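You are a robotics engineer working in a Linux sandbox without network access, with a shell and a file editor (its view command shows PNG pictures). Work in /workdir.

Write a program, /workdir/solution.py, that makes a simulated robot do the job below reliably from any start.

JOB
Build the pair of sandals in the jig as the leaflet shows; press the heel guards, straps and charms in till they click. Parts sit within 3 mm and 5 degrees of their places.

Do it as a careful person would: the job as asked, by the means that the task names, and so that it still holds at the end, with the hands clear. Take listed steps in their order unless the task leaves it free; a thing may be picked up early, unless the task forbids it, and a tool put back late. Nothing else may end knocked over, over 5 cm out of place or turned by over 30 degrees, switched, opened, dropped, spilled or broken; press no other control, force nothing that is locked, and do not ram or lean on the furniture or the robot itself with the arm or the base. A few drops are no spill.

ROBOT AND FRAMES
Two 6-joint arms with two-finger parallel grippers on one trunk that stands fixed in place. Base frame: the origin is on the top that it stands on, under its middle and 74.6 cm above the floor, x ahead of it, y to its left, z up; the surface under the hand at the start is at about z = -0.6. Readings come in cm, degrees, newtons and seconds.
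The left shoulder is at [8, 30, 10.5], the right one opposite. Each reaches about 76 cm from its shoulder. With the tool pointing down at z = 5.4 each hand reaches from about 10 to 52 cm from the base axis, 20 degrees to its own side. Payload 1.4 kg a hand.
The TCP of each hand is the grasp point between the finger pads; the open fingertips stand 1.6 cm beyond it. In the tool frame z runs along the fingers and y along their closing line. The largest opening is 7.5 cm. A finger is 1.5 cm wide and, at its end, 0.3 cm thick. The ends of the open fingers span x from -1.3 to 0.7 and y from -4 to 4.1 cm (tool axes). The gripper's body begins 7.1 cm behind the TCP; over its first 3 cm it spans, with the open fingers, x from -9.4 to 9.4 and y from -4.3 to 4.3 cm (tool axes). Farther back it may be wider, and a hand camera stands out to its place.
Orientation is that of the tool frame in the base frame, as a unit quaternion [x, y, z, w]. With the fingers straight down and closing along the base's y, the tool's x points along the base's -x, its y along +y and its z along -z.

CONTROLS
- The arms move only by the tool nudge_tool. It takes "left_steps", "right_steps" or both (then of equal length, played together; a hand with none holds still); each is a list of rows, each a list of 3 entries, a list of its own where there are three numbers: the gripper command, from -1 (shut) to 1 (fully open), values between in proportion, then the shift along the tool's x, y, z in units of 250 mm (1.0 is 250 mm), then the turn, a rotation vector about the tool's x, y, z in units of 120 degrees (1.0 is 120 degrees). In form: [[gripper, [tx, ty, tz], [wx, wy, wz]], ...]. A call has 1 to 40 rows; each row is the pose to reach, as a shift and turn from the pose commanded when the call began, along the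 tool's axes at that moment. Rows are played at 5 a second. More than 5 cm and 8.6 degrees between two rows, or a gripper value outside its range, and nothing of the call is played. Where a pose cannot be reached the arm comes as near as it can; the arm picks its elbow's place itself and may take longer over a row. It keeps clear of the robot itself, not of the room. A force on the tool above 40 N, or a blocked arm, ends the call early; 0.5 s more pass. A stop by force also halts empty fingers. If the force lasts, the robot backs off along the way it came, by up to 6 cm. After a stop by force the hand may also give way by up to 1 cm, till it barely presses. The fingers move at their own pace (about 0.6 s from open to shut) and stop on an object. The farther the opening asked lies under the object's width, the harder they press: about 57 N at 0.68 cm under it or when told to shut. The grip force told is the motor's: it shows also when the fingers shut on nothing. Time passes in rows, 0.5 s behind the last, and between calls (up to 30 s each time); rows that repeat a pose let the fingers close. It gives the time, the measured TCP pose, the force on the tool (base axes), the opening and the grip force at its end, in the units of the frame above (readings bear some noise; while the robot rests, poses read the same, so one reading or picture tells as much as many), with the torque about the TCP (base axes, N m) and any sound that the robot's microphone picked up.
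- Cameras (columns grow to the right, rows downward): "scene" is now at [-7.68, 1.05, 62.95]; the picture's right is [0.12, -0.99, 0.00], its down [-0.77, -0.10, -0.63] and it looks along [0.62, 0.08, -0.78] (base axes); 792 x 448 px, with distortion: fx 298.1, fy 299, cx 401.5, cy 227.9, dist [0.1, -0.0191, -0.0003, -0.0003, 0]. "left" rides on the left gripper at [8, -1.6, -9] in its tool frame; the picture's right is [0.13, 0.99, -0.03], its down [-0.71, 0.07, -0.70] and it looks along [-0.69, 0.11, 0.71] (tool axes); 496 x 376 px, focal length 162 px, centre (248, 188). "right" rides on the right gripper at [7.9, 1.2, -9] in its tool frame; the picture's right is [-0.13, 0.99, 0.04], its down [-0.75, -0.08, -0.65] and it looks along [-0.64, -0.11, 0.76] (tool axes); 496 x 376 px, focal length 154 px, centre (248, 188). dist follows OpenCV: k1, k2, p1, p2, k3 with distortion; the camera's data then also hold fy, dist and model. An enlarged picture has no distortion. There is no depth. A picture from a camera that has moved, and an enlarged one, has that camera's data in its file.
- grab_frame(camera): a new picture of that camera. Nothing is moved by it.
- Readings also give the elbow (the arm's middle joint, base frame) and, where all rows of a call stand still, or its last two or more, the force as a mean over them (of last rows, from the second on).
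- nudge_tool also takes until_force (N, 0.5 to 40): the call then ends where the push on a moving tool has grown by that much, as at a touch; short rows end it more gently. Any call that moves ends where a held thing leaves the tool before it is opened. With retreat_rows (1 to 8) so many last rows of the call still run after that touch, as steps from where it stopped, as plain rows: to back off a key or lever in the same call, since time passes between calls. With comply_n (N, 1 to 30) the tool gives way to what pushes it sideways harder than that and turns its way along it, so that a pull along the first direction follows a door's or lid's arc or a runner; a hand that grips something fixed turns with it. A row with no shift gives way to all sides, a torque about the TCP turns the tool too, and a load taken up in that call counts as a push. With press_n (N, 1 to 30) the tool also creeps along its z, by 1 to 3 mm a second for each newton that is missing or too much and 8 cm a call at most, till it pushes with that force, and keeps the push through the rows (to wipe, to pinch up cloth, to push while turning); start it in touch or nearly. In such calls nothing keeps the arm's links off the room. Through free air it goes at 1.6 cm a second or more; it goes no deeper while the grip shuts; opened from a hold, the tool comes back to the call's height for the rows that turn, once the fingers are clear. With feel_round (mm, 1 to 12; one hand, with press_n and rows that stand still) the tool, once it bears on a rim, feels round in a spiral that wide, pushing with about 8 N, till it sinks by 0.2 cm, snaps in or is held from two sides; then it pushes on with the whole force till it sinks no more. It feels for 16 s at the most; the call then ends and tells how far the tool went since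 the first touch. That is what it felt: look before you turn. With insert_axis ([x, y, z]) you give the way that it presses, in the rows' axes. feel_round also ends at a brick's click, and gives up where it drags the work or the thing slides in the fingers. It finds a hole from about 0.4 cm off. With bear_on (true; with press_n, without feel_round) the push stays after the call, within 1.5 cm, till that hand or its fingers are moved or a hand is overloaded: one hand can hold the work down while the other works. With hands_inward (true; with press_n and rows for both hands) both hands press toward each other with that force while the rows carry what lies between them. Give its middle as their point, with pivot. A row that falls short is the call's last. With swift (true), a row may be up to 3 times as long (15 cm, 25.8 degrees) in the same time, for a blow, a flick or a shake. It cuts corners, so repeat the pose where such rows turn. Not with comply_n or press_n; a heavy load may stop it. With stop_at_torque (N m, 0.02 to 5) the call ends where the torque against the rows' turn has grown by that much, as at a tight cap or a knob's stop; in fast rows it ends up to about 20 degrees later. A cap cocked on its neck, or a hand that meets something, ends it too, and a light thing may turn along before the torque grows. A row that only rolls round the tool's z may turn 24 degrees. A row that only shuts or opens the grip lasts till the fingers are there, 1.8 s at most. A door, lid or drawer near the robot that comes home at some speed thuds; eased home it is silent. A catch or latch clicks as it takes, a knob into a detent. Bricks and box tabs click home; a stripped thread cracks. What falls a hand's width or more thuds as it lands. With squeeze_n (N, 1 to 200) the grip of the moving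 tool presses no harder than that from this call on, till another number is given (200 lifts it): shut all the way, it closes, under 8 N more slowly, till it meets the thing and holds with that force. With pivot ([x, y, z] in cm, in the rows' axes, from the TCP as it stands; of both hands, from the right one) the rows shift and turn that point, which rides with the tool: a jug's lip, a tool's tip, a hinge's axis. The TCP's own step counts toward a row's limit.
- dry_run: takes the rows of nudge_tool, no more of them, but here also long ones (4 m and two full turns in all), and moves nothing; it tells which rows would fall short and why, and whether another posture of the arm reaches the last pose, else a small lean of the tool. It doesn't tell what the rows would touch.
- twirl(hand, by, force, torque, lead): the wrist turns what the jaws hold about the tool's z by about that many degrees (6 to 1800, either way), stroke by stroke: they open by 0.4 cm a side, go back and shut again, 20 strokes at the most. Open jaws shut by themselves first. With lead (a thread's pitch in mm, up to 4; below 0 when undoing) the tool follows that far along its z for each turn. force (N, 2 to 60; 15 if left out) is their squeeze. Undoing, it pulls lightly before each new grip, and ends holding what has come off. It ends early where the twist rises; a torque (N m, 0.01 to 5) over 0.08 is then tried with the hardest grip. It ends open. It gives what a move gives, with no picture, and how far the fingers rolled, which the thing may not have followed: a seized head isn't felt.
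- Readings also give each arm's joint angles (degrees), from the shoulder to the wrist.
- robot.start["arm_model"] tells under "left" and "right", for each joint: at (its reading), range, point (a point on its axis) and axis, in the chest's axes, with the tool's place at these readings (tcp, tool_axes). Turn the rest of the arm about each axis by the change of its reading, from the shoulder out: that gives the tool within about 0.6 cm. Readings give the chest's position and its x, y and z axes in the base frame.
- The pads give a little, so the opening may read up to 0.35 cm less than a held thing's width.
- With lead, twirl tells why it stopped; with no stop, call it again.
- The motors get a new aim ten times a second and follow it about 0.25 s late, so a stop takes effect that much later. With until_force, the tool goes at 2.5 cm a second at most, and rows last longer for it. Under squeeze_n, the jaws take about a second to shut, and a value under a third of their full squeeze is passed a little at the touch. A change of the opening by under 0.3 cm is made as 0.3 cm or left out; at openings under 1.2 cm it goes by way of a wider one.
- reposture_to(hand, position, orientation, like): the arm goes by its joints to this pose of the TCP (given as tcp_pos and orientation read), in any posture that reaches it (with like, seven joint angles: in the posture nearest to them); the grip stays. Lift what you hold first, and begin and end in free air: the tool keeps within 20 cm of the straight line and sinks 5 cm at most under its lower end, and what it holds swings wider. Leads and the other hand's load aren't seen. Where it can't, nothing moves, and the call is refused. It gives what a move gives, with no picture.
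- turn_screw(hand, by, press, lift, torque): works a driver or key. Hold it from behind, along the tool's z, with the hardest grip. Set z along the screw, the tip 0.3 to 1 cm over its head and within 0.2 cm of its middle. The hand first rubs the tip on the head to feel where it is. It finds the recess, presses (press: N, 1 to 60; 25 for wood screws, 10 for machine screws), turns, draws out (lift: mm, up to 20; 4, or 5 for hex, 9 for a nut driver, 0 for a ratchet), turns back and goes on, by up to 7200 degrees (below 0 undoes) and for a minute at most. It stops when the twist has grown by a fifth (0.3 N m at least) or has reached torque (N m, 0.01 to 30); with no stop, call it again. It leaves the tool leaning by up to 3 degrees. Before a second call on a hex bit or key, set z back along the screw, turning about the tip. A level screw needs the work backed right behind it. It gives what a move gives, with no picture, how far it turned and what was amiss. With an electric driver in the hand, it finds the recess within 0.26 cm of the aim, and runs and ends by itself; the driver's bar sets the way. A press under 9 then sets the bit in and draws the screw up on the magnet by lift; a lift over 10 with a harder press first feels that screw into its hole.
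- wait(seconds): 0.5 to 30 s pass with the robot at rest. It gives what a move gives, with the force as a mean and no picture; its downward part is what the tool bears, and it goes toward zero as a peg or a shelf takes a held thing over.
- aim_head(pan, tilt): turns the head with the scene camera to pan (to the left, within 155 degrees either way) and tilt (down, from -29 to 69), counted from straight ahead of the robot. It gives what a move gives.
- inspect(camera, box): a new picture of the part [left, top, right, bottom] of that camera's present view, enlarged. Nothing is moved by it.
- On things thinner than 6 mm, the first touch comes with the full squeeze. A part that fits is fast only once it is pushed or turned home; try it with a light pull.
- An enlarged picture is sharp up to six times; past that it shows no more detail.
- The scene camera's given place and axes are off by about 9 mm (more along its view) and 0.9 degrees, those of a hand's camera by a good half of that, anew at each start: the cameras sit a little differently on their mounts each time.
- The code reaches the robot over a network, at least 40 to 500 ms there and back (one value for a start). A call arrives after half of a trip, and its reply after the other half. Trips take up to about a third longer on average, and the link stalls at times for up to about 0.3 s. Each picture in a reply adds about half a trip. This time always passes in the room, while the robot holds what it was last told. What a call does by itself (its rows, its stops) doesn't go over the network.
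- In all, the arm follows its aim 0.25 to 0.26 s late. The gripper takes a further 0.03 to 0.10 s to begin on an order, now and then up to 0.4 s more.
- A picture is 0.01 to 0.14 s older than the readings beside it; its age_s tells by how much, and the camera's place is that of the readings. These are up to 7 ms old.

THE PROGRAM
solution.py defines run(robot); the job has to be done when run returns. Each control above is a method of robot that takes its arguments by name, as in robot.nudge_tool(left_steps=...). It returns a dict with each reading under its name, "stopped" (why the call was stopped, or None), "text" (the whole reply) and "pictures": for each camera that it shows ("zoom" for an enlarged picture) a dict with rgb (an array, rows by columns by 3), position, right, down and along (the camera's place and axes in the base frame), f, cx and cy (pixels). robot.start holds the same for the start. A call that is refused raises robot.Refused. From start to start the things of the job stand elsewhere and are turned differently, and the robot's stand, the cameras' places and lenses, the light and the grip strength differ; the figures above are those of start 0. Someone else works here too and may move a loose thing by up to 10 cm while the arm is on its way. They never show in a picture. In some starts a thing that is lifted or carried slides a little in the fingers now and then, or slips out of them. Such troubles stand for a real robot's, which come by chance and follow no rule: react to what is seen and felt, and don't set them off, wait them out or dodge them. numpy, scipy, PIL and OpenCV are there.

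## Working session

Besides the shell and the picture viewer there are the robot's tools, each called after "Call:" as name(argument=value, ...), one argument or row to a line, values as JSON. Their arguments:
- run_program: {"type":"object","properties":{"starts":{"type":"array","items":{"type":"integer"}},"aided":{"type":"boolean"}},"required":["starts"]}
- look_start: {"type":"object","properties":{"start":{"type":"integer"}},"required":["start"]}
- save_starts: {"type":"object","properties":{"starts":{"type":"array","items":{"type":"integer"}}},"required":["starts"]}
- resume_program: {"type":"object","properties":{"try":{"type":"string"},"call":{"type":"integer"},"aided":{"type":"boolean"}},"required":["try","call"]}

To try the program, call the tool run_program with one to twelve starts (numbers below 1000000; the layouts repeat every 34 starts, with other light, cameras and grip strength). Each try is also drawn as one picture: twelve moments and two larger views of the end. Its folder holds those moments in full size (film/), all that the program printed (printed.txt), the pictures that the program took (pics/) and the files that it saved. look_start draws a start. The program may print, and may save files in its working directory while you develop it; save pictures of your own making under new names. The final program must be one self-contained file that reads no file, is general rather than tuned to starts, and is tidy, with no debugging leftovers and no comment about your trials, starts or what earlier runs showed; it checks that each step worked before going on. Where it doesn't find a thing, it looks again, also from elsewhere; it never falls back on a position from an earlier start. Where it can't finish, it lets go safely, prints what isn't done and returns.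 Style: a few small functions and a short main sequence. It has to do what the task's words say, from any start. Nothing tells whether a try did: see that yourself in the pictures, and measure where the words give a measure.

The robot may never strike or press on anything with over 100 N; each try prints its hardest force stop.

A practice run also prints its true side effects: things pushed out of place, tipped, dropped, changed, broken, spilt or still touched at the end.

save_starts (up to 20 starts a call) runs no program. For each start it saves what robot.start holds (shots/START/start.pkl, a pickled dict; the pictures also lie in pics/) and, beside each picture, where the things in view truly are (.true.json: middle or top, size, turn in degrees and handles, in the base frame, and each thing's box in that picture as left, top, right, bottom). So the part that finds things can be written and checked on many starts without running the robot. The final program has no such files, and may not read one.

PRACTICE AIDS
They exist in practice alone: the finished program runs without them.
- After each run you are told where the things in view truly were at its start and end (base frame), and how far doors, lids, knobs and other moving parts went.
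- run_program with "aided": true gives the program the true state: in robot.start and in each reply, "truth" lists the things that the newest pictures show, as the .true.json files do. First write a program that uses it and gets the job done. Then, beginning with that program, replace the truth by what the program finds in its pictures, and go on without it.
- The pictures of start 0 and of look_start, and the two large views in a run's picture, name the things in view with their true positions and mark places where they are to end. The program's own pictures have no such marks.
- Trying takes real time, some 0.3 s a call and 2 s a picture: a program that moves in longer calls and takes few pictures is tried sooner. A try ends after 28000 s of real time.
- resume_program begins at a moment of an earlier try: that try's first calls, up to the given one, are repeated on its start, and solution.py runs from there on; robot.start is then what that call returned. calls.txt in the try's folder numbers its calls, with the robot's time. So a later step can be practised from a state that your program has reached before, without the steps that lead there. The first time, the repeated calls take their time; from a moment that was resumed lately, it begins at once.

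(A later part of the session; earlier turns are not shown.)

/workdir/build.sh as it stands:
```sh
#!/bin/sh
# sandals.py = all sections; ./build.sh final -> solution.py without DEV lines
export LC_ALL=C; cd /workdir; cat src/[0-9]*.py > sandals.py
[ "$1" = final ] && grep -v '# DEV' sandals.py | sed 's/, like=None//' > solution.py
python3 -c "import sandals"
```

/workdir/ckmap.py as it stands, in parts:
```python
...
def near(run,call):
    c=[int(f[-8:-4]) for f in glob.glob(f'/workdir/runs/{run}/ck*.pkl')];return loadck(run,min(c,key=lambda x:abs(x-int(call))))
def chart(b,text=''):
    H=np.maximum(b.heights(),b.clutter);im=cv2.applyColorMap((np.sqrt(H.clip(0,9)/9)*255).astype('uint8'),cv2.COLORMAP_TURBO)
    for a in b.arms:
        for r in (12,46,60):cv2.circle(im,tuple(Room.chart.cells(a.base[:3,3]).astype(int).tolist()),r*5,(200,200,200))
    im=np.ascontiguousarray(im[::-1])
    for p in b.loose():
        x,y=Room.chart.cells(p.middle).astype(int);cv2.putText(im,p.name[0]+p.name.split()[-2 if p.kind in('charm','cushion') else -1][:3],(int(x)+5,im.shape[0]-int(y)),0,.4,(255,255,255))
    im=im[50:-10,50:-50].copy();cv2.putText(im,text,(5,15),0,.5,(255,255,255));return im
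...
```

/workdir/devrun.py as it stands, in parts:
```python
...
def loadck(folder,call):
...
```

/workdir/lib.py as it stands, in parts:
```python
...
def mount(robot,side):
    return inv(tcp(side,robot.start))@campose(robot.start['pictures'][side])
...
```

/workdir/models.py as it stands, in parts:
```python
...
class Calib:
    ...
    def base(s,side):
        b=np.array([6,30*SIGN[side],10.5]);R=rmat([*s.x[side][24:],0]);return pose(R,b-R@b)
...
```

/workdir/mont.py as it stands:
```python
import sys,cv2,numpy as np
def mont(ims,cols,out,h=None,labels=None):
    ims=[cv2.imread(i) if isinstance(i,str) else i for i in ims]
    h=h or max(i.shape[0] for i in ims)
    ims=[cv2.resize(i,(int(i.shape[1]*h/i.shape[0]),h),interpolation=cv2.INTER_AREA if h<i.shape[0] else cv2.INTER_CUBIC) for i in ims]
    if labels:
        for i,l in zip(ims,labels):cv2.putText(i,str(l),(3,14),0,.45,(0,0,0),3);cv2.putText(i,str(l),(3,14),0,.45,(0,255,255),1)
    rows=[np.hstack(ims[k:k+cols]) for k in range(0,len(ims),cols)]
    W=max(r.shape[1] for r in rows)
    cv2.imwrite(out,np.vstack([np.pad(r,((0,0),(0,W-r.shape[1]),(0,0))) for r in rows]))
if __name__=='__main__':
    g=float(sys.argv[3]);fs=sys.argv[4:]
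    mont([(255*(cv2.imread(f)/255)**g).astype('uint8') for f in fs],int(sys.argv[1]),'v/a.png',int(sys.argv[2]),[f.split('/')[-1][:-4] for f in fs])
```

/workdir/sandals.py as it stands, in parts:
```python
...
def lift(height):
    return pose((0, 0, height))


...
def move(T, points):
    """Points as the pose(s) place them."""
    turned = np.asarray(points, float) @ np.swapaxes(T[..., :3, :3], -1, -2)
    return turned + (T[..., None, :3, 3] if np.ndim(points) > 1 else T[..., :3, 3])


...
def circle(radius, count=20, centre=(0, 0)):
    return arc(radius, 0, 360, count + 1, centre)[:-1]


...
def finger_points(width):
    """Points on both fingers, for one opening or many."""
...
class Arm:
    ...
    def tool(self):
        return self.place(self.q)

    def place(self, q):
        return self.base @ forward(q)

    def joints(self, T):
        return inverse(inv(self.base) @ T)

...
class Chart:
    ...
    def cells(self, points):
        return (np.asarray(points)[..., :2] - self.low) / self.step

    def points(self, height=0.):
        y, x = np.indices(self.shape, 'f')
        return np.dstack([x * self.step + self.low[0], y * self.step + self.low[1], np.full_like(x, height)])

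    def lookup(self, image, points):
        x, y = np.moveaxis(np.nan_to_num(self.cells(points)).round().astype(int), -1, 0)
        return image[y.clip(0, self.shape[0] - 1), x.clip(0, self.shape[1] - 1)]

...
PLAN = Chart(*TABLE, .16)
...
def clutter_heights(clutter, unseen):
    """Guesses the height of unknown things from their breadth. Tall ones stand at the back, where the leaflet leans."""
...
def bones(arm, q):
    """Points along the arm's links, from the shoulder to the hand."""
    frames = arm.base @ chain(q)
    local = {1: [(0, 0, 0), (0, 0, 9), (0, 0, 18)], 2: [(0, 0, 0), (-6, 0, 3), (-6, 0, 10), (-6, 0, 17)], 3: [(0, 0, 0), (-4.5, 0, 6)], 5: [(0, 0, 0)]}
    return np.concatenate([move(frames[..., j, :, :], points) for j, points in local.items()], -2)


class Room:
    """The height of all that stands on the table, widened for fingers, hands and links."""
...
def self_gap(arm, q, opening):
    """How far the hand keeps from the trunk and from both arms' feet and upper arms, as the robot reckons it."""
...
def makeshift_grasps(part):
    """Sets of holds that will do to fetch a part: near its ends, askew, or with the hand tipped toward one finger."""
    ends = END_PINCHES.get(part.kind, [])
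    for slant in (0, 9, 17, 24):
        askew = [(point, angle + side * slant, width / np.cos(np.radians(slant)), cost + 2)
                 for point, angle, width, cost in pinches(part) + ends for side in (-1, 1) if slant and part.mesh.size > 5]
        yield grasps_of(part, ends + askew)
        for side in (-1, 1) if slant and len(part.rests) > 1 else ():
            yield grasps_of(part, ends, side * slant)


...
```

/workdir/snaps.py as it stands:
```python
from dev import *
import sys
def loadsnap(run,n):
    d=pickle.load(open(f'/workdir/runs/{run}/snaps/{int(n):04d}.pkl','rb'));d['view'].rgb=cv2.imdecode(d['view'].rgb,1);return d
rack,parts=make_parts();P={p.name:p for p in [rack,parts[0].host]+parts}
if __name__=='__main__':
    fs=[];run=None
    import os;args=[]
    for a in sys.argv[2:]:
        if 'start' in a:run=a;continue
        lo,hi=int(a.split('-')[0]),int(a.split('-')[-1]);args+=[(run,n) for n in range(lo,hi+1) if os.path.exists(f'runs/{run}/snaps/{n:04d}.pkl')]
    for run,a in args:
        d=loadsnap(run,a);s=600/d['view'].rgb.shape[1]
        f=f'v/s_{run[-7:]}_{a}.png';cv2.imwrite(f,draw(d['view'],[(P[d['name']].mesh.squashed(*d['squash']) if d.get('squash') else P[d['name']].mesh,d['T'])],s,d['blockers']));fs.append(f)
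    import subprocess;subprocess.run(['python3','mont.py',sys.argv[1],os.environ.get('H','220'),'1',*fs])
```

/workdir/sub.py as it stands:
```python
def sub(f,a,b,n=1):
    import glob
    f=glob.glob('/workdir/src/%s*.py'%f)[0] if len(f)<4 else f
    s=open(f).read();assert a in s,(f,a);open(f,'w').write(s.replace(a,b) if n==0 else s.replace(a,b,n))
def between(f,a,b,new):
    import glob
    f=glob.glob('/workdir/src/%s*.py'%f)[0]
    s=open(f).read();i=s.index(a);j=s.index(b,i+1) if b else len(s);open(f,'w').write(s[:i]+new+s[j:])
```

```bash
cd /workdir; sleep 120; cat /tmp/k1.txt /tmp/k2.txt | grep -v "^ direct" | sed 's/\([0-9]\)\.[0-9]*/\1/g; s/  */ /g; s/pad.*//; s/ charm//; s/ heel//' | cut -c1-220 | grep "^2[68] \|^3[0-3] "; cat > /tmp/c.py <<'E'
import sys; sys.path.insert(0,'/workdir')
from sandals import *
x,y,_=np.moveaxis(PLAN.points(),-1,0)
c=(abs(x)<18)&(y>14)|((x-40)**2+(y+10)**2<4)
c&=~((abs(x-5)<3)&(y<17))
u=(x<-50)
h=clutter_heights(c,u); print(h.shape,h.dtype)
for p in [(0,13),(0,15),(0,20),(5,16),(5,20),(0,30),(40,-10),(-55,20),(-55,0),(25,25)]: print(p, Room.chart.lookup(h,p))
h=clutter_heights(c&False,u); print(h.max())
E
OPENBLAS_NUM_THREADS=1 python3 /tmp/c.py; cat solution.py; cat devrun.py; cat R
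```

```text
26 47s 30 moves 
28 40s 28 moves 
30 43s 32 moves [2 shove left sole]
31 35s 25 moves 
33 46s 33 moves [2 shove left sole]
(541, 721) float32
(0, 13) 0.0
(0, 15) 2.872
(0, 20) 12.856
(5, 16) 5.056
(5, 20) 12.856
(0, 30) 32.2
(40, -10) 2.968636
(-55, 20) 13.129407
(-55, 0) 0.0
(25, 25) 0.0
36.0
import sys
sys.path.insert(0,'/workdir')
import devrun
def run(robot):devrun.go(robot,None,18)
"""dev wrapper: counts calls, pickles checkpoints; RESUME=(folder,call) continues from one"""
import re,pickle,sys,traceback,time
import sandals
from sandals import *
class Counted:
    def __init__(s,robot):s.r=robot;s.start=robot.start;s.Refused=robot.Refused
    def __getattr__(s,n):
        f=getattr(s.r,n)
        def g(**k):
            COUNT[1]+=1
            r=f(**k);COUNT[2]=r.get('time_s',COUNT[2])
            if n in('nudge_tool','wait'):
                odd=[l for l in r['text'].split('\n') if not re.match(r'(left|right)(_tcp|_orien|_contact|_torque|_grip|_joint|_elbow|_mean| joints allow)|chest|head pan|time_s|stops so far|hardest press',l)]
                if odd:log('   TEXT',' | '.join(odd)[:200])
            return r
        return g
def save(bench):
    R=bench.robot;bench.robot=None;keepers=[(a.robot,a.reply) for a in bench.arms]
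    for a in bench.arms:a.robot=None;a.reply={k:v for k,v in a.reply.items() if k!='pictures'}
    M=[(p,p.mesh) for p in [bench.rack]+bench.parts]
    for p,m in M:p.mesh=None
    import gzip
    with gzip.open('ck%04d.pkl'%COUNT[1],'wb',1) as f:pickle.dump(bench,f)
    for p,m in M:p.mesh=m
    bench.robot=R
    for a in bench.arms:a.robot=R
def loadck(folder,call):
    import gzip;f='/workdir/runs/%s/ck%04d.pkl'%(folder,call)
    try:bench=pickle.load(gzip.open(f))
    except gzip.BadGzipFile:bench=pickle.load(open(f,'rb'))
    rack,parts=make_parts()
    for p,n in zip([bench.rack]+bench.parts,[rack]+parts):
        p.mesh,p.seat,p.entry,p.rests=n.mesh,n.seat,n.entry,n.rests
        for k,v in n.__dict__.items():p.__dict__.setdefault(k,v)
    return bench
def reach(b,p):
    examine(b,p)
    if any(len(ways_to_take(a,p,b.room(p)).pose) for a in b.arms):p.ok=True
    else:set_aside(b,p)
def go(robot,resume=None,last=18,then=None):
    robot=Counted(robot);t0=time.time()
    if resume:
        bench=loadck(*resume);bench.robot=robot;COUNT[1]=resume[1]
        for a in bench.arms:a.robot=robot;a.clicked=False
    else:
        bench=Bench(robot);bench.prepare()
    todo=list(bench.parts[:last] if isinstance(last,int) else bench.parts if last=='reach' else [bench.parts[i] for i in last]);spent=Counter();skip=set();now=None;dumped=resume
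    while 1:
        lost=[p for p in bench.parts if p not in skip and (p.T is None or p.kind=='charm' and not p.confirmed)]
        if not lost and not dumped:
            dumped=1;pickle.dump((bench.stand,{p.name:p.T for p in [bench.rack]+bench.parts},bench.clutter.astype('f2')),open('layout.pkl','wb'))
            if last=='reach':todo=[p for p in todo if p not in skip and not any(len(ways_to_take(a,p,bench.room(p)).pose) for a in bench.arms)]
        left=[p for p in todo if p not in skip and (not hasattr(p,'ok') if last=='reach' else not p.placed and p.host.placed and not any(o in skip and o.host is p.host and o.T is not None and bench.jig.distance_to([o.middle])<0 for o in bench.parts))]
        if not left:break
        step,part=(examine,lost[0]) if lost else (reach if last=='reach' else advance,left[0])
        if part is not now and (not lost or part.T is None):now=part;log('==',part.name,'real %.0f cpu %.0f'%(time.time()-t0,time.process_time()))
        if spent[part]>(130 if last=='reach' else 600 if part is bench.parts[0] else 400):skip.add(part);log('GAVE UP');continue
        if step is not examine:save(bench)
        c=COUNT[1]
        try:attempt(bench,step,part)
        except Exception:log('CRASH',traceback.format_exc());spent[part]+=100
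        spent[part]+=max(COUNT[1]-c,12)
    log('ALL DONE');save(bench)
    bench.raise_arms()
#!/usr/bin/env python3
"""R runprefix : one compact line per start"""
import sys,glob,re
for r in sorted(glob.glob('/workdir/runs/%s*'%sys.argv[1]),key=lambda r:int(r.split('start')[1])):
    out=[];
    for l in open(r+'/log.txt'):
        w=l.split()
        if len(w)<3 or not w[0].isdigit():
            if 'Error' in l:out.append(l.strip()[:90])
            continue
        k=w[2]
        if k=='==':out.append('|'+w[3][0]+(w[4] if w[4]!='heel' else 'guard')[:3]+' ')
        elif k in('aside','direct','shove','look_over','overview'):out.append({'aside':'a','direct':'D','shove':'S','look_over':'l','overview':'O'}[k])
        elif k=='depth':out.append('.')
        elif k=='misfit':out.append('m')
        elif k=='turn_over':out.append('F')
        elif k=='TROUBLE':
            for a,b in(('not where','gone'),('missed','miss'),('has moved','moved'),('does not sit','sit'),('left the tool','drop'),('go into','entry'),('no hand','nohand'),('not in its seat','seat'),('clear way','way'),('fell short','short'),('cannot reach','reach'),('in sight','unseen'),('force','FORCE'),('',' '.join(w[3:])[-50:])):
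                if a in l:out.append('<%s@%s>'%(b,w[0]));break
        elif k in('GAVE','CRASH'):out.append(' %s@%s '%(k,w[0]))
        n=w[0]
    print(r.split('start')[-1],n,re.sub(r'l{5,}',lambda m:'l%d'%len(m[0]),re.sub(r'\|\w+ a?D\.{1,2}m{1,2}(?=\||$)','|',''.join(out))))
```

```bash
cd /workdir; tail -3 /tmp/k1.txt | cut -c1-200; python3 - <<'E'
from sub import *
sub('8_',"for slant in (0, 9, 17, 24):","for slant in (0, 9, 17, 24, 31):")
E
./build.sh; ./S 18; cp -r src src_057
```

```text
26 47s 30 moves 
28 40s 28 moves 
30 43s 32 moves [2 shove left sole]
```

Call:
run_program(
  starts=[305,301,283,293,273,281,272,276,280,284,288,304],
)

```text
start 305: the simulator could not run this start; take another

start 301: the simulator could not run this start; take another

start 283: the simulator could not run this start; take another

start 293: the simulator could not run this start; take another

start 273: the simulator could not run this start; take another

start 281: the simulator could not run this start; take another

start 272: the simulator could not run this start; take another

start 276: the simulator could not run this start; take another

start 280: the simulator could not run this start; take another

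start 284: the simulator could not run this start; take another

start 288: the simulator could not run this start; take another

start 304: the simulator could not run this start; take another
```

```bash
cd /workdir; ps aux --sort=-%mem | head -8 | cut -c1-200; free -m; df -h /workdir /tmp | cat; du -sh runs; ls runs | tail -14; tail -2 /tmp/k1.txt | cut -c1-200
```

```text
USER       PID %CPU %MEM    VSZ   RSS TTY      STAT START   TIME COMMAND
root         1  0.9  0.3  68188 15728 ?        S<Ll 07:06   8:46 /process_api --firecracker-init --addr 0.0.0.0:2024 --max-ws-buffer-size 32768 --block-local-connections --log-vsock-port 5002 --contro
agent      972  0.0  0.1   6104  5128 ?        Ss   07:07   0:01 bash /dev/fd/3
agent    21715  0.0  0.1   7112  4224 ?        R    22:52   0:00 ps aux --sort=-%mem
agent    21675  0.0  0.0   7696  3416 ?        S    22:52   0:00 sleep 30
agent    21711  0.0  0.0   6104  3368 ?        S    22:52   0:00 bash /dev/fd/3
               total        used        free      shared  buff/cache   available
Mem:            3984         436        2322          13        1521        3548
Swap:              0           0           0
Filesystem      Size  Used Avail Use% Mounted on
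/dev/vda        252G   26G   57G  31% /
/dev/vda        252G   26G   57G  31% /
23G	runs
056_start268
056_start271
057_start272
057_start273
057_start276
057_start280
057_start281
057_start283
057_start284
057_start288
057_start293
057_start301
057_start304
057_start305
30 43s 32 moves [2 shove left sole]
32 44s 30 moves 
```

```bash
cd /workdir; for d in runs/057_*; do echo $d $(ls $d | tr '\n' ' ' | cut -c1-150); done; tail -60 mem.txt | awk 'NR%3==0'; tail -5 runs/057_start305/log.txt | cut -c1-200; du -sh runs/056* | head -3
```

```text
runs/057_start272 ck0124.pkl ck0142.pkl ck0180.pkl ck0210.pkl ck0237.pkl ck0263.pkl ck0287.pkl ck0313.pkl ck0323.pkl ck0375.pkl ck0394.pkl ck0417.pkl ck0445.pkl ck0467.
runs/057_start273 ck0131.pkl ck0150.pkl ck0167.pkl ck0181.pkl ck0200.pkl ck0222.pkl ck0240.pkl ck0259.pkl ck0282.pkl ck0306.pkl ck0333.pkl ck0362.pkl ck0381.pkl ck0407.
runs/057_start276 ck0123.pkl ck0130.pkl ck0152.pkl ck0170.pkl ck0189.pkl ck0215.pkl ck0232.pkl ck0256.pkl ck0265.pkl ck0293.pkl ck0314.pkl ck0338.pkl ck0370.pkl ck0391.
runs/057_start280 ck0121.pkl ck0140.pkl ck0161.pkl ck0189.pkl ck0213.pkl ck0230.pkl ck0259.pkl ck0276.pkl ck0305.pkl ck0334.pkl ck0364.pkl ck0389.pkl ck0416.pkl ck0448.
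runs/057_start281 ck0136.pkl ck0160.pkl ck0179.pkl ck0205.pkl ck0217.pkl ck0243.pkl ck0269.pkl ck0292.pkl ck0317.pkl ck0336.pkl ck0365.pkl ck0393.pkl ck0419.pkl ck0444.
runs/057_start283 ck0131.pkl ck0156.pkl ck0178.pkl ck0186.pkl ck0218.pkl ck0244.pkl ck0254.pkl ck0285.pkl ck0317.pkl ck0319.pkl ck0321.pkl ck0339.pkl ck0369.pkl ck0395.
runs/057_start284 ck0122.pkl ck0141.pkl ck0161.pkl ck0188.pkl ck0219.pkl ck0248.pkl ck0276.pkl ck0308.pkl ck0337.pkl ck0366.pkl ck0396.pkl ck0421.pkl ck0451.pkl ck0461.
runs/057_start288 ck0126.pkl ck0146.pkl ck0170.pkl ck0193.pkl ck0213.pkl ck0243.pkl ck0272.pkl ck0302.pkl ck0331.pkl ck0356.pkl ck0382.pkl ck0399.pkl ck0424.pkl ck0451.
runs/057_start293 ck0126.pkl ck0151.pkl ck0174.pkl ck0196.pkl ck0205.pkl ck0228.pkl ck0255.pkl ck0284.pkl ck0327.pkl ck0357.pkl ck0363.pkl ck0388.pkl ck0418.pkl ck0439.
runs/057_start301 ck0125.pkl ck0149.pkl ck0171.pkl ck0197.pkl ck0228.pkl ck0246.pkl ck0271.pkl ck0304.pkl ck0335.pkl ck0358.pkl ck0381.pkl ck0391.pkl ck0403.pkl ck0422.
runs/057_start304 ck0117.pkl ck0143.pkl ck0164.pkl ck0189.pkl ck0204.pkl ck0260.pkl ck0285.pkl ck0311.pkl ck0342.pkl ck0372.pkl ck0396.pkl ck0423.pkl ck0446.pkl ck0479.
runs/057_start305 ck0133.pkl ck0157.pkl ck0178.pkl ck0199.pkl ck0217.pkl ck0229.pkl ck0255.pkl ck0281.pkl ck0307.pkl ck0324.pkl ck0353.pkl ck0382.pkl ck0409.pkl ck0438.
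22:24:05 690 2.05
22:25:35 782 2.01
22:27:05 686 2.06
22:28:36 759 2.01
22:30:06 403 1.09
22:31:36 1763 7.46
22:33:06 1714 5.09
22:34:36 1685 5.26
22:36:06 1790 3.06
22:37:36 1839 2.21
22:39:06 1841 1.23
22:40:36 1891 1.10
22:42:06 1950 1.38
22:43:37 1930 1.13
22:45:07 1940 1.16
22:46:37 1940 1.07
22:48:07 2047 1.63
22:49:37 2064 1.09
22:51:07 2036 1.30
22:52:37 444 1.28
940 2092s  look_over [47.24 -2.15  0.  ] ['orange strap']
942 2096s options orange strap [[]]
942 2096s  look_over [0. 0. 0.] ['orange strap']
945 2104s options orange strap [[]]
945 2104s  look_over [-38.61 -27.66  -0.18] ['orange strap']
201M	runs/056_start239
207M	runs/056_start243
233M	runs/056_start247
```

```bash
cd /workdir; ./R 057 | cut -c1-700; grep -h "wedged\|travelled" runs/057*/log.txt | awk '{print $3,$4,($3=="travelled")?int($5+.5):$5}' | sort | uniq -c
```

```text
272 902 O|lsol aD.....m<seat@180>D.m|||||rsqu <gone@319>lD..mmm||rfoo aaD.m|ogua aaD..mmF|lfoo m|ogua aaaD.mm|lfoo mm|tgua aD.mmF|rfoo m|tgua aaD.mm|rfoo mm|
273 694 O|lsol SSSSaSa<miss@259>aaaD..m|||||||rfoo aa<sit@586>D.m|ogua aaD.m
276 945 O|rrou |wclo |lsol a<moved@130>SSaaSaa<moved@265>a<drop@287>|rsqu l|||lrou D<drop@387>la<moved@397>D.m||rrou <gone@468>lllD.m|||rfoo D.mmm<seat@607>m|ogua aaD..mmF|lfoo m|ogua aaD.mm|lfoo m|tgua aD.mmF|rfoo m|tgua aaD.mm|rfoo m|ostr a
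280 933 O|lsol aSaaaD.m||||||||ogua aD.mmF|lfoo m|ogua aaD.mm|lfoo m|tgua aD..|rfoo m|tgua D.mmF|rfoo mm|tgua aaD..mm|rfoo mmm||tstr D
281 961 O|lfoo llll|wclo |lsol aSa<drop@200>|wclo l|lsol a<moved@217><gone@239>|wclo l|lsol aaaaD.m|||||rsqu a<sit@489>D.m|lfoo aaD.m||ogua aD.mmF|lfoo m|ogua aaD.|lfoo m|ogua mm|tgua aa<moved@800>a<moved@806>aaD.mm|rfoo m||tstr D
283 948 O|lsol aaa<moved@186>a<sit@213>|tgua l|lsol aa<moved@254>aD.m|rsol <ight sole CRASH Traceback (most recent call last):@319>ValueError: not enough values to unpack (expected 5, got 0)<ight sole CRASH Traceback (most recent call last):@321>ValueError: not enough values to unpack (expected 5, got 0)aD.m||||||||lfoo m|tgua a<drop@620>D.<sit@661>|rfoo m|tgua <gone@677>l6D.mmF|rfoo m|tgua aa<drop@840>D.mm|rfoo m||tstr D
284 896 O|lsol aaaaSaD.m||||||lfoo <gone@457>lD.m||ogua a<short@548>D..mmF|lfoo mm|ogua aaD.mm|lfoo mm||rfoo m|ostr D<drop@794>lD..mm||wclo a
288 751 O|lsol aaaaD.m|||||||||lfoo m|tgua aD.mmF|rfoo mmm|tgua aaD.mm|rfoo m||tstr D
293 849 O|lsol aaaa<left sole the left arm is held up@205>aD.m||||rrou D<moved@363>D.m||||ogua aaD.mm|lfoo m|tgua <gone@553>laD..mm||||wclo a<drop@785>laa..D
301 885 O|lsol aaa<sit@190>a<gone@238>lSaD.m|rsol aaD<moved@391>D<moved@403>aD.m|||||||ogua a<e fingers do not get down to the orange heel guard@639>a<FORCE@648>aaD.mm|lfoo mmm|tgua aaD.mm|rfoo mmm|ostr D...
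304 852 O|lsol aaaa<miss@204><gone@221>|ysta l5||||||||||lfoo m||rfoo mm|||wclo aa...D.m||ysta D
305 945 O|lsol aaaSa<moved@229>Saa<sit@298>aD.m||||||||ogua aaD.mmF|lfoo m|ogua a<drop@648>laD...<entry@712>|lfoo m|ogua D.mmF|lfoo m|ogua aaD.mm|lfoo m||rfoo m|ostr <gone@938>lll
    101 travelled True 0
    169 travelled True 1
      1 travelled True 2
      1 travelled True 7
      1 wedged 4.44 6.0
```

```bash
cd /workdir; grep -A24 "^319.*CRASH" runs/057_start283/log.txt | cut -c1-150 | grep -v "\^\^\|~~" | head -16; cat L; echo; W=150 ./L 057_start293 "SLANT\|look_over" | awk '$1>190&&$1<215'; echo; W=150 ./L 057_start301 "SLANT\|look_over" | awk '$1>625&&$1<660'; grep -l wedged runs/057*/log.txt; grep -B8 -A5 -h wedged runs/057*/log.txt | cut -c1-150
```

```text
319 740s TROUBLE right sole CRASH Traceback (most recent call last):
  File "/workdir/sandals.py", line 2438, in attempt
    step(bench, part)
  File "/workdir/sandals.py", line 2405, in advance
    plan = next_move(bench, part)
  File "/workdir/sandals.py", line 1855, in next_move
    for goals in stages(bench.arms, part, room):
  File "/workdir/sandals.py", line 1845, in stages
    costs = np.minimum(costs, handling_costs(arm, part, places, useful, room, one_per='place').min(1, initial=np.inf))
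  File "/workdir/sandals.py", line 1760, in handling_costs
    _, poses, costs, short, is_seat = map(np.array, zip(*places))
ValueError: not enough values to unpack (expected 5, got 0)

321 742s  recognise right sole -> right sole 1.14 [-0.02 -0.2   0.3   0.06  0.73 -0.2 ] tilt 0.74 low 0.25 
321 742s TROUBLE right sole CRASH Traceback (most recent call last):
  File "/workdir/sandals.py", line 2438, in attempt
#!/bin/sh
# L run [regex to drop] : compact log
grep -v "options\| jig \|settle${2:+\|$2}" /workdir/runs/$1/log.txt | sed 's/  */ /g; s/\[ /[/g; s/ \]/]/g; s/\([ [-]\)0\./\1./g; s/ [0-9]*s / /; s/ charm//g; s/ cushion//g; s/ heel//g; s/recognise .* -> /rec /' | cut -c1-${W:-170}

192 travelled True .48
193 refit orange strap .73 [.02 -.01 .01 -.22 -.23 .29]
200 rec left sole .87 [-.09 -. -.06 .32 -.2 .47] tilt .37 low -.09 
200 aside green diamond left 19.42 None [-52.96 5.65] tilt .0 .0 tool 34.09 34.09 pad [.45 1.27] w 1.75 2.85
204 travelled True 6.82
205 TROUBLE left sole the left arm is held up
208 travelled True .44
210 rec left sole .85 [-.1 .1 -.01 .76 .45 -.18] tilt .88 low -.1 
210 aside green diamond left 20.42 None [-14.63 4.05] tilt .0 .0 tool 29.12 29.12 pad [.44 1.26] w 1.69 2.79
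214 travelled True .84

626 travelled True .53
627 rec orange guard .89 [.01 -.05 -.01 .38 .03 .03] tilt 89.67 low -.01 
627 aside orange guard right 11.83 None [25.92 .04] tilt 89.67 .0 tool 39.67 50.0 pad [.28 2.27] w 4.89 5.99
629 travelled True .5
632 refit orange guard .86 [-.4 -.02 .04 -.03 .51 .26]
633 felt inf
639 TROUBLE orange guard the fingers do not get down to the orange guard
641 rec orange guard .79 [-.17 -.12 .2 -.39 .46 .18] tilt 90.25 low .18 
641 aside orange guard right 14.54 None [-27.49 -1.46] tilt 90.25 .0 tool 40.25 50.0 pad [.28 2.27] w 4.89 5.99
644 refit orange guard .86 [-.19 .04 -.14 .28 .14 .13]
645 felt inf
646 TEXT stopped in row 4 (right hand): the force on the tool passed its limit at 40 N (the readings are from after the stop); the commanded pose is n
646 STOP stopped in row 4 (right hand): the force on the tool passed its limit at 40 N (the readings are from after the stop); the commanded pose is n
648 TROUBLE orange guard stopped in row 4 (right hand): the force on the tool passed its limit at 40 N (the readings are from after the stop); the com
652 travelled True .38
653 rec orange guard .96 [.13 .29 -.27 -.29 -.92 -.4] tilt 89.96 low -.07 
653 aside orange guard left 22.61 None [-28.84 -4.67] tilt 89.96 90.0 tool 4.98 8.32 pad [-.04 1.71] w 4.89 5.99
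656 refit orange guard .71 [.02 -.17 -. .08 .83 .46]
657 felt inf
runs/057_start283/log.txt
523 1144s   refit right footbed 0.79 [ 0.09  0.   -0.03  0.57  0.61 -0.04]
523 1144s  put right footbed right sole 1.46 lean 0.0 grasp off [ 0.01  0.04  0.16  0.72 -0.59  0.47]
528 1160s   refit right footbed 0.78 [-0.01  0.01  0.02 -0.42  0.44  0.14]
529 1160s   refit right sole 0.87 [ 0.11  0.08 -0.22 -0.02 -0.13 -0.1 ]
530 1164s   settle 0.39 [-0.12 -0.34  0.04 -0.01 -0.02  0.28]
531 1167s   settle 0.07 [ 0.01 -0.06  0.   -0.11 -0.03  0.13]
532 1170s   depth 0.04 0.24 [-0.02  0.07 -0.03  0.46  0.77 -0.23]
533 1175s   depth 0.34 0.24 [-0.06 -0.24 -0.35 -0.63  0.06  0.17]
535 1184s   wedged 4.44 6.0
540 1190s   refit right sole 0.79 [ 0.07 -0.05 -0.05  0.34  0.02 -0.11]
541 1190s   refit right footbed 0.81 [-0.   -0.13  0.01  0.85  0.27 -0.32]
541 1190s  misfit right footbed 0.14 0.13 0.33 clicked False
541 1190s == orange heel guard real 727 cpu 67
545 1201s  recognise orange heel guard -> orange heel guard 0.97 [ 0.11  0.08  0.22 -2.21 -2.06  0.53] tilt 90.19 low -0.02 
```

```bash
cd /workdir; export OPENBLAS_NUM_THREADS=1; ls runs/057_start293 | tr '\n' ' ' | cut -c1-600; echo; awk '$1>=196&&$1<=222' runs/057_start293/log.txt | cut -c1-200; cat ckmap.py; cat t70.py
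```

```text
ck0126.pkl ck0151.pkl ck0174.pkl ck0196.pkl ck0205.pkl ck0228.pkl ck0255.pkl ck0284.pkl ck0327.pkl ck0357.pkl ck0363.pkl ck0388.pkl ck0418.pkl ck0439.pkl ck0464.pkl ck0482.pkl ck0502.pkl ck0542.pkl ck0545.pkl ck0557.pkl ck0583.pkl ck0650.pkl ck0674.pkl ck0712.pkl ck0730.pkl ck0770.pkl ck0789.pkl ck0811.pkl ck0839.pkl layout.pkl log.txt pics plan0027.pkl plan0027.png plan0107.pkl plan0107.png printed.txt snaps solution.py 

200 459s  recognise left sole -> left sole 0.87 [-0.09 -0.   -0.06  0.32 -0.2   0.47] tilt 0.37 low -0.09 
200 459s  aside green diamond charm left 19.42 None [-52.96   5.65] tilt 0.0 0.0 tool 34.09 34.09 pad [0.45 1.27] w 1.75 2.85
204 479s   travelled True 6.82
205 480s TROUBLE left sole the left arm is held up
208 493s   travelled True 0.44
210 497s  recognise left sole -> left sole 0.85 [-0.1   0.1  -0.01  0.76  0.45 -0.18] tilt 0.88 low -0.1 
210 497s  aside green diamond charm left 20.42 None [-14.63   4.05] tilt 0.0 0.0 tool 29.12 29.12 pad [0.44 1.26] w 1.69 2.79
214 518s   travelled True 0.84
216 520s   refit green diamond charm 0.8 [-0.1   0.02 -0.14 -0.31 -1.   -3.93]
217 523s   felt inf
218 526s   settle 0.16 [ 0.13 -0.09 -0.04 -0.09 -0.15 -0.33]
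219 530s   settle 0.1 [ 0.04 -0.04 -0.14  0.09  0.14  0.  ]
220 531s  gripped green diamond charm width 1.66 of 1.69 force 52.4 [ 0.03 -0.02  0.01  0.01  0.01 -0.03]
222 533s   refit green diamond charm 0.78 [-0.12 -0.05 -0.01 -0.32 -1.92  3.24]
222 533s  put green diamond charm None 1.83 lean 0.0 grasp off [ 0.03 -0.15  0.07 -0.62 -1.04  3.67]
"""ckmap.py run call [run call ...] -> v/a.png height maps"""
import sys,glob
from devrun import *
def near(run,call):
    c=[int(f[-8:-4]) for f in glob.glob(f'/workdir/runs/{run}/ck*.pkl')];return loadck(run,min(c,key=lambda x:abs(x-int(call))))
def chart(b,text=''):
    H=np.maximum(b.heights(),b.clutter);im=cv2.applyColorMap((np.sqrt(H.clip(0,9)/9)*255).astype('uint8'),cv2.COLORMAP_TURBO)
    for a in b.arms:
        for r in (12,46,60):cv2.circle(im,tuple(Room.chart.cells(a.base[:3,3]).astype(int).tolist()),r*5,(200,200,200))
    im=np.ascontiguousarray(im[::-1])
    for p in b.loose():
        x,y=Room.chart.cells(p.middle).astype(int);cv2.putText(im,p.name[0]+p.name.split()[-2 if p.kind in('charm','cushion') else -1][:3],(int(x)+5,im.shape[0]-int(y)),0,.4,(255,255,255))
    im=im[50:-10,50:-50].copy();cv2.putText(im,text,(5,15),0,.5,(255,255,255));return im
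def sheet(ims,cols=2):
    ims=ims+[0*ims[0]]*(-len(ims)%cols);cv2.imwrite('v/a.png',np.vstack([np.hstack(ims[i:i+cols]) for i in range(0,len(ims),cols)]))
if __name__=='__main__':
    a=sys.argv[1:];sheet([chart(near(r,c),r+' '+c) for r,c in zip(a[::2],a[1::2])])
import sandals,devrun,sys
from sandals import *
sandals.log=lambda *a:None
np.set_printoptions(precision=2,suppress=True,linewidth=200)
import glob
run,call,idx=sys.argv[1],int(sys.argv[2]),int(sys.argv[3])
call=max(c for c in (int(f[-8:-4]) for f in glob.glob('runs/%s/ck*'%run)) if c<=call)
b=devrun.loadck(run,call);p=b.parts[idx]
print(call,p.T[:3],[a.base[:2,3] for a in b.arms])
room=b.room(p)
for a in b.arms:
    g=ways_to_take(a,p,room);print(a.side,len(g.pose),np.unique((180-tilt(p.T@g.pose)).round(0)) if len(g.pose) else '')
for s,goals in enumerate(stages(b.arms,p,room)):
    m=moves(b.arms,p,goals,room)
    print(s,len(goals),dict(Counter(round(float(tilt(g.T))) for g in goals)),{tuple(move(g.T,p.mesh.middle)[:2].round().tolist()) for g in goals},len(m),m and (m[0].cost,m[0].place.T[:2,3],tilt(m[0].place.T)))
    if m:break
```

```bash
cd /workdir; export OPENBLAS_NUM_THREADS=1; cat > /tmp/h.py <<'E'
import sys; sys.path.insert(0,'/workdir')
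from ckmap import *
np.set_printoptions(precision=1,suppress=True,linewidth=200)
b=loadck('057_start293',205);a=b.arms[0]
print('q',a.q,'goal',a.barred[-1]);print('tool',a.tool[:3,3],'goal',a.place(a.barred[-1])[:3,3], gap(a.place(a.barred[-1]),a.tool));print(bones(a,a.q))
room=b.room()
for q in a.q,a.barred[-1]:
    P=move(a.place(q),BODY);h=P[:,2]-Room.chart.lookup(room.wide,P);k=h.argmin();print('body',P[k],h[k],'ymax',P[P[:,1].argmax()],'xmin',P[P[:,0].argmin()], self_gap(a,q,3))
print(a.base[:3,3],b.arms[1].q)
im=chart(b)
for q,c in ((a.q,(0,0,255)),(a.barred[-1],(255,255,255))):
  for p in np.vstack([bones(a,q),move(a.place(q),BODY_CORNERS),a.place(q)[:3,3]]):
    x,y=Room.chart.cells(p).astype(int);cv2.circle(im,(int(x)-50,541-int(y)-50),2,c,-1)
pl=cv2.imread('runs/057_start293/plan0107.png');pl=cv2.resize(pl,(int(pl.shape[1]*im.shape[0]/pl.shape[0]),im.shape[0]))
cv2.imwrite('v/a.png',np.hstack([im,pl]))
E
python3 /tmp/h.py
```

```text
q [-23.4  47.7  47.3  67.  -34.6 -33. ] goal [-22.1  53.2  50.   61.8 -30.1 -34.2]
tool [-9.7 23.3 10.7] goal [-9.2 24.   4.5] [-0.5 -0.7  6.2  4.6  2.6 -1. ]
[[-30.7 -20.4  10.9]
 [-26.9 -15.   17. ]
 [-23.1  -9.6  23.2]
 [-19.6  -4.6  28.9]
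 [-17.6  -1.8  34.7]
 [-13.7   3.9  34.2]
 [ -9.7   9.7  33.6]
 [ -5.5  15.9  33.1]
 [ -2.   21.   28.8]
 [ -4.2  17.9  26.1]]
body [-4.5 12.  10. ] 8.668098426598222 ymax [-2.8 27.9 20.2] xmin [-11.8  17.5  16.7] 20.897230430551176
body [-3.8 12.7  4.9] 3.5607644501506126 ymax [-2.8 29.5 13.9] xmin [-11.6  28.   16.2] 22.50997739732796
[-31.8 -22.1  10.9] [-50.7 -29.6  79.1  74.7  -0.9  -0.7]
```

View /workdir/v/a.png

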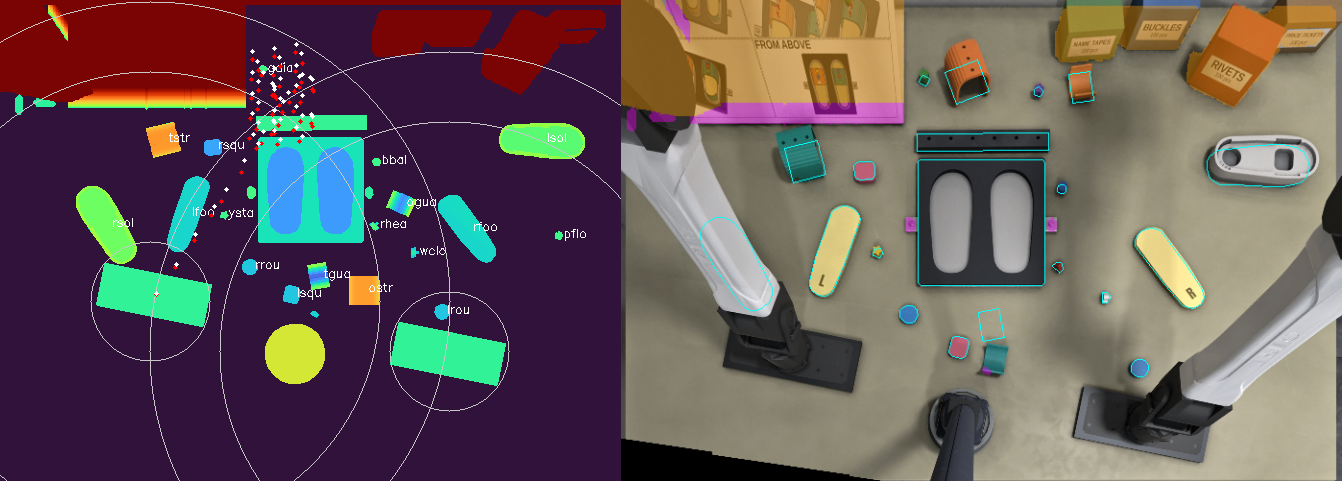

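```bash
cd /workdir; export OPENBLAS_NUM_THREADS=1; cat > /tmp/h.py <<'E'
import sys,glob; sys.path.insert(0,'/workdir')
from ckmap import *
np.set_printoptions(precision=1,suppress=True,linewidth=200)
b=loadck('057_start293',205);a=b.arms[0]
P=move(a.place(a.barred[-1]),BODY);print(BODY[P[:,0].argmin()])
x,y,_=np.moveaxis(Room.chart.points(),-1,0);m=(b.clutter>12)&(x<0);ex=x[m].max();print('edge',ex)
E=np.array([(ex,y,Room.chart.lookup(b.clutter,(ex-.3,y))) for y in np.arange(17,33,1.)]);print(np.c_[E,move(inv(a.tool),E)])
for r in sorted(glob.glob('runs/057*')):
    b=near(r[5:],200);print(r[-3:],[a.mount[:3,3] for a in b.arms],[a.mount[:3,2]*10 for a in b.arms])
E
python3 /tmp/h.py
```

```text
[-9.4  4.6 -7.1]
edge -13.0
[[-13.   17.    2.2  10.1   1.7   4.2]
 [-13.   18.    4.1   8.2   2.1   3.3]
 [-13.   19.    6.3   6.1   2.5   2.1]
 [-13.   20.    8.2   4.2   2.9   1.2]
 [-13.   21.   10.    2.4   3.3   0.3]
 [-13.   22.   11.9   0.5   3.6  -0.6]
 [-13.   23.   13.8  -1.4   4.   -1.5]
 [-13.   24.   16.   -3.5   4.5  -2.6]
 [-13.   25.   17.8  -5.4   4.8  -3.5]
 [-13.   26.   19.7  -7.2   5.2  -4.4]
 [-13.   27.   21.9  -9.3   5.7  -5.6]
 [-13.   28.   23.8 -11.2   6.   -6.5]
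 [-13.   29.   25.6 -13.1   6.4  -7.4]
 [-13.   30.   27.5 -15.    6.8  -8.3]
 [-13.   31.   29.4 -16.8   7.1  -9.2]
 [-13.   32.   31.6 -18.9   7.6 -10.3]]
272 [array([ 7.7, -1.3, -9.6]), array([ 8.3,  2. , -9. ])] [array([-6.1,  1.4,  7.8]), array([-6.6, -0.7,  7.5])]
273 [array([ 7.5, -1.8, -8.8]), array([ 8.7,  2.1, -9.7])] [array([-6.1,  1.6,  7.8]), array([-6. , -1.9,  7.8])]
276 [array([ 7.6, -1.8, -8.6]), array([ 7.9,  1.2, -8.4])] [array([-6.2,  1.8,  7.6]), array([-5.7, -1.3,  8.1])]
280 [array([ 8.2, -1.9, -9.2]), array([ 8.1,  1.8, -8.9])] [array([-6. ,  1.3,  7.9]), array([-6.6, -1.2,  7.4])]
281 [array([ 7.1, -1.5, -9.4]), array([ 6.9,  1.2, -8.4])] [array([-6.7,  1.8,  7.2]), array([-6.7, -1.2,  7.3])]
283 [array([ 7.9, -1.9, -8.9]), array([ 7.7,  1.5, -9. ])] [array([-6.4,  1.5,  7.5]), array([-7. , -0.9,  7.1])]
284 [array([ 7.9, -1.9, -8.7]), array([ 9. ,  0.9, -8.7])] [array([-6.4,  0.6,  7.7]), array([-6.4, -2. ,  7.4])]
288 [array([  8.6,  -2.2, -10.5]), array([ 8. ,  1.2, -8.7])] [array([-6. ,  0.8,  7.9]), array([-5.9, -1. ,  8. ])]
293 [array([ 7. , -1.9, -8.5]), array([ 7.9,  0.9, -9. ])] [array([-6.9,  1.1,  7.2]), array([-6.7, -1.5,  7.2])]
301 [array([ 7.9, -2.2, -8.7]), array([ 7.1,  2. , -9.3])] [array([-6.1,  1.2,  7.8]), array([-6.9, -0.8,  7.2])]
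304 [array([ 7.5, -2. , -8.9]), array([ 7.9,  1.3, -9. ])] [array([-6.3,  0.9,  7.7]), array([-6.7, -1.1,  7.3])]
305 [array([ 9. , -1.5, -9.3]), array([ 8. ,  1.9, -9.7])] [array([-6.4,  1.1,  7.6]), array([-6.9, -1.3,  7.1])]
```

```bash
cd /workdir; export OPENBLAS_NUM_THREADS=1; awk '$1>=632&&$1<=648' runs/057_start301/log.txt | cut -c1-130 | grep settle; grep -h "^646.*STOP" runs/057_start301/log.txt | cut -c250-; cat > /tmp/h.py <<'E'
import sys; sys.path.insert(0,'/workdir')
from ckmap import *
np.set_printoptions(precision=1,suppress=True,linewidth=200)
b=near('057_start301',639);a=b.arms[1]
print('q',a.q, 'tool',a.tool[:3],b.parts[8].middle)
im=chart(b)
for q,c in ((a.q,(255,255,255)),):
  for p in np.vstack([bones(a,q),move(a.place(q),BODY_CORNERS),a.place(q)[:3,3]]):
    x,y=Room.chart.cells(p).astype(int);cv2.circle(im,(int(x)-50,541-int(y)-50),2,c,-1)
P=move(a.tool,BODY);print(P[P[:,2].argmin()],BODY[P[:,2].argmin()]);print(bones(a,a.q))
pl=cv2.imread(sorted(glob.glob('runs/057_start301/plan*.png'))[1]);pl=cv2.resize(pl,(int(pl.shape[1]*im.shape[0]/pl.shape[0]),im.shape[0]))
cv2.imwrite('v/b.png',np.hstack([im,pl]))
E
python3 /tmp/h.py; H=300 python3 snaps.py 4 057_start301 627 632 641 644; python3 -c "
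import cv2,numpy as np
a,b=cv2.imread('v/a.png'),cv2.imread('v/b.png');w=b.shape[1];a=cv2.resize(a,(w,int(a.shape[0]*w/a.shape[1])));cv2.imwrite('v/a.png',np.vstack([b,a]))"
```

```text
634 1668s   settle 0.7 [-0.24 -0.05  1.08 -0.05  0.4  -0.65]
635 1671s   settle 0.69 [-0.11  0.05  1.11 -0.65  0.31 -0.7 ]
637 1676s   settle 0.66 [-0.16 -0.08  1.05 -0.24  0.24 -0.56]
638 1680s   settle 0.63 [-0.04  0.07  1.03 -0.52  0.17 -0.63]
 -39.35  80.02]
q [ 54.6  37.7  86.8  64.2 -39.7  77.4] tool [[ -0.4  -0.8  -0.4 -28.5]
 [ -0.6   0.6  -0.5 -14.2]
 [  0.6  -0.   -0.8   4.6]] [-29.2 -15.6   1.1]
[-25.5  -1.9   4.1] [-9.4  4.6 -7.1]
[[  7.1 -29.6   9.6]
 [  3.2 -25.9  16.8]
 [ -0.8 -22.1  24. ]
 [ -4.5 -18.6  30.7]
 [ -8.7 -14.5  34. ]
 [-12.8 -10.4  30. ]
 [-16.9  -6.4  26.1]
 [-21.3  -2.   21.9]
 [-23.8   0.6  15.4]
 [-20.5  -2.7  14.6]]
```

View /workdir/v/a.png

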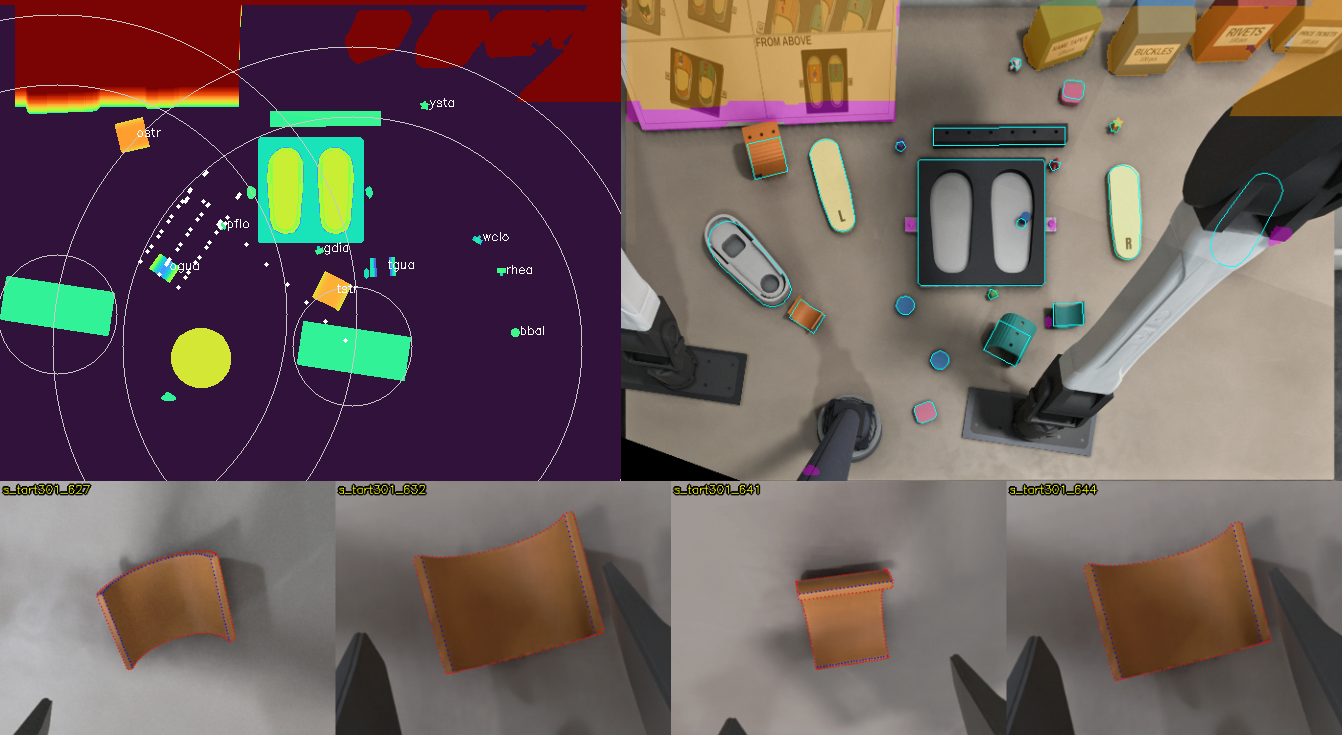

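```bash
cd /workdir; export OPENBLAS_NUM_THREADS=1; cat > /tmp/h.py <<'E'
import sys; sys.path.insert(0,'/workdir')
from ckmap import *
np.set_printoptions(precision=2,suppress=True,linewidth=200)
b=near('057_start301',639);a=b.arms[1];p=b.parts[8];room=b.room(p)
for T in p.T@p.failed_holds[-1][1], a.tool:
  print(T[:3])
  for L in finger_points(5.99),BODY:
    P=move(T,L);h=P[:,2]-Room.chart.lookup(room.wide,P)
    for k in h.argsort()[:3]:print(L[k],P[k],h[k])
f=b.parts[17];print(f.middle,move(f.T,f.mesh.hull)[:,2].max(),move(inv(lift(1.05)@p.T@p.failed_holds[-1][1]),f.middle+(0,0,.7)))
print(bones(a,a.joints(lift(1.05)@p.T@p.failed_holds[-1][1])), a.other.q)
E
python3 /tmp/h.py; grep -h "flower" runs/057_start301/log.txt | grep -v options | cut -c1-150 | tail
```

```text
[[ -0.43  -0.82  -0.37 -28.23]
 [ -0.64   0.57  -0.52 -14.19]
 [  0.64   0.01  -0.77   2.4 ]]
[-9.5  -5.54 -5.2 ] [-17.63  -8.58   0.31] -1.0897506994167587
[-9.5  -3.28 -5.2 ] [-19.5   -7.29   0.32] 0.32251271791647973
[-9.5   3.28 -5.2 ] [-24.89  -3.57   0.36] 0.3578984182234741
[-9.4 -4.6 -7.1] [-17.76  -7.11   1.84] 0.4416308077186457
[-9.4  -3.07 -7.1 ] [-19.02  -6.24   1.85] 0.44991448310857773
[-7.84 -4.6  -7.1 ] [-18.44  -8.1    2.84] 1.4356757867089147
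[[ -0.44  -0.82  -0.36 -28.46]
 [ -0.63   0.57  -0.53 -14.2 ]
 [  0.64  -0.    -0.77   4.65]]
[-9.5  -5.54 -5.2 ] [-17.84  -8.62   2.58] 1.1809777531442296
[-9.5   5.54 -5.2 ] [-26.96  -2.31   2.55] 2.550282509914774
[-9.5   3.28 -5.2 ] [-25.09  -3.6    2.56] 2.556565480880495
[-9.4 -4.6 -7.1] [-17.97  -7.15   4.1 ] 2.7024922170455667
[-7.84 -4.6  -7.1 ] [-18.66  -8.13   5.1 ] 3.698824958088961
[-9.4 -4.6 -8.4] [-17.5   -6.46   5.1 ] 3.701539063179461
[-17.65  -7.08   0.7 ] 1.4 [-10.42  -4.68  -6.01]
[[  7.13 -29.6    9.64]
 [  3.16 -25.8   16.77]
 [ -0.81 -21.99  23.89]
 [ -4.52 -18.44  30.54]
 [ -8.81 -14.26  33.57]
 [-12.78 -10.28  29.4 ]
 [-16.75  -6.3   25.24]
 [-21.01  -2.03  20.77]
 [-23.54   0.56  14.21]
 [-20.23  -2.69  13.44]] [ 30.55 -30.99  79.22  74.93   0.27   0.2 ]
174 427s  aside purple flower charm right 12.23 None [-21.71 -10.36] tilt 0.0 0.0 tool 24.0 24.0 pad [0.12 1.42] w 1.53 2.63
178 442s   refit purple flower charm 0.73 [-0.27 -0.58 -0.01  1.35 -0.38 -0.42]
182 449s   refit purple flower charm 0.65 [-0.27 -0.56 -0.03 -1.25  0.06  0.22]
187 465s  gripped purple flower charm width 1.4 of 1.53 force 60.4 [ 0.01 -0.    0.   -0.01 -0.05  0.11]
189 467s   refit purple flower charm 0.26 [ 0.03  0.01 -0.06  2.52  0.53  0.45]
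190 467s   refit purple flower charm 0.43 [  0.01  -0.12   0.17 -18.96  -8.55  42.  ]
190 467s TROUBLE left sole the purple flower charm does not sit in the hand as it should
190 467s  put purple flower charm None 0.36 lean 0.0 grasp off [ 0.  0.  0.  0. -0.  0.]
193 480s   refit purple flower charm 0.38 [-0.2   0.04  0.38 -0.65  2.56 -3.15]
194 480s   refit purple flower charm 0.36 [-0.04 -0.08  0.35 58.2  20.26 73.45]
```

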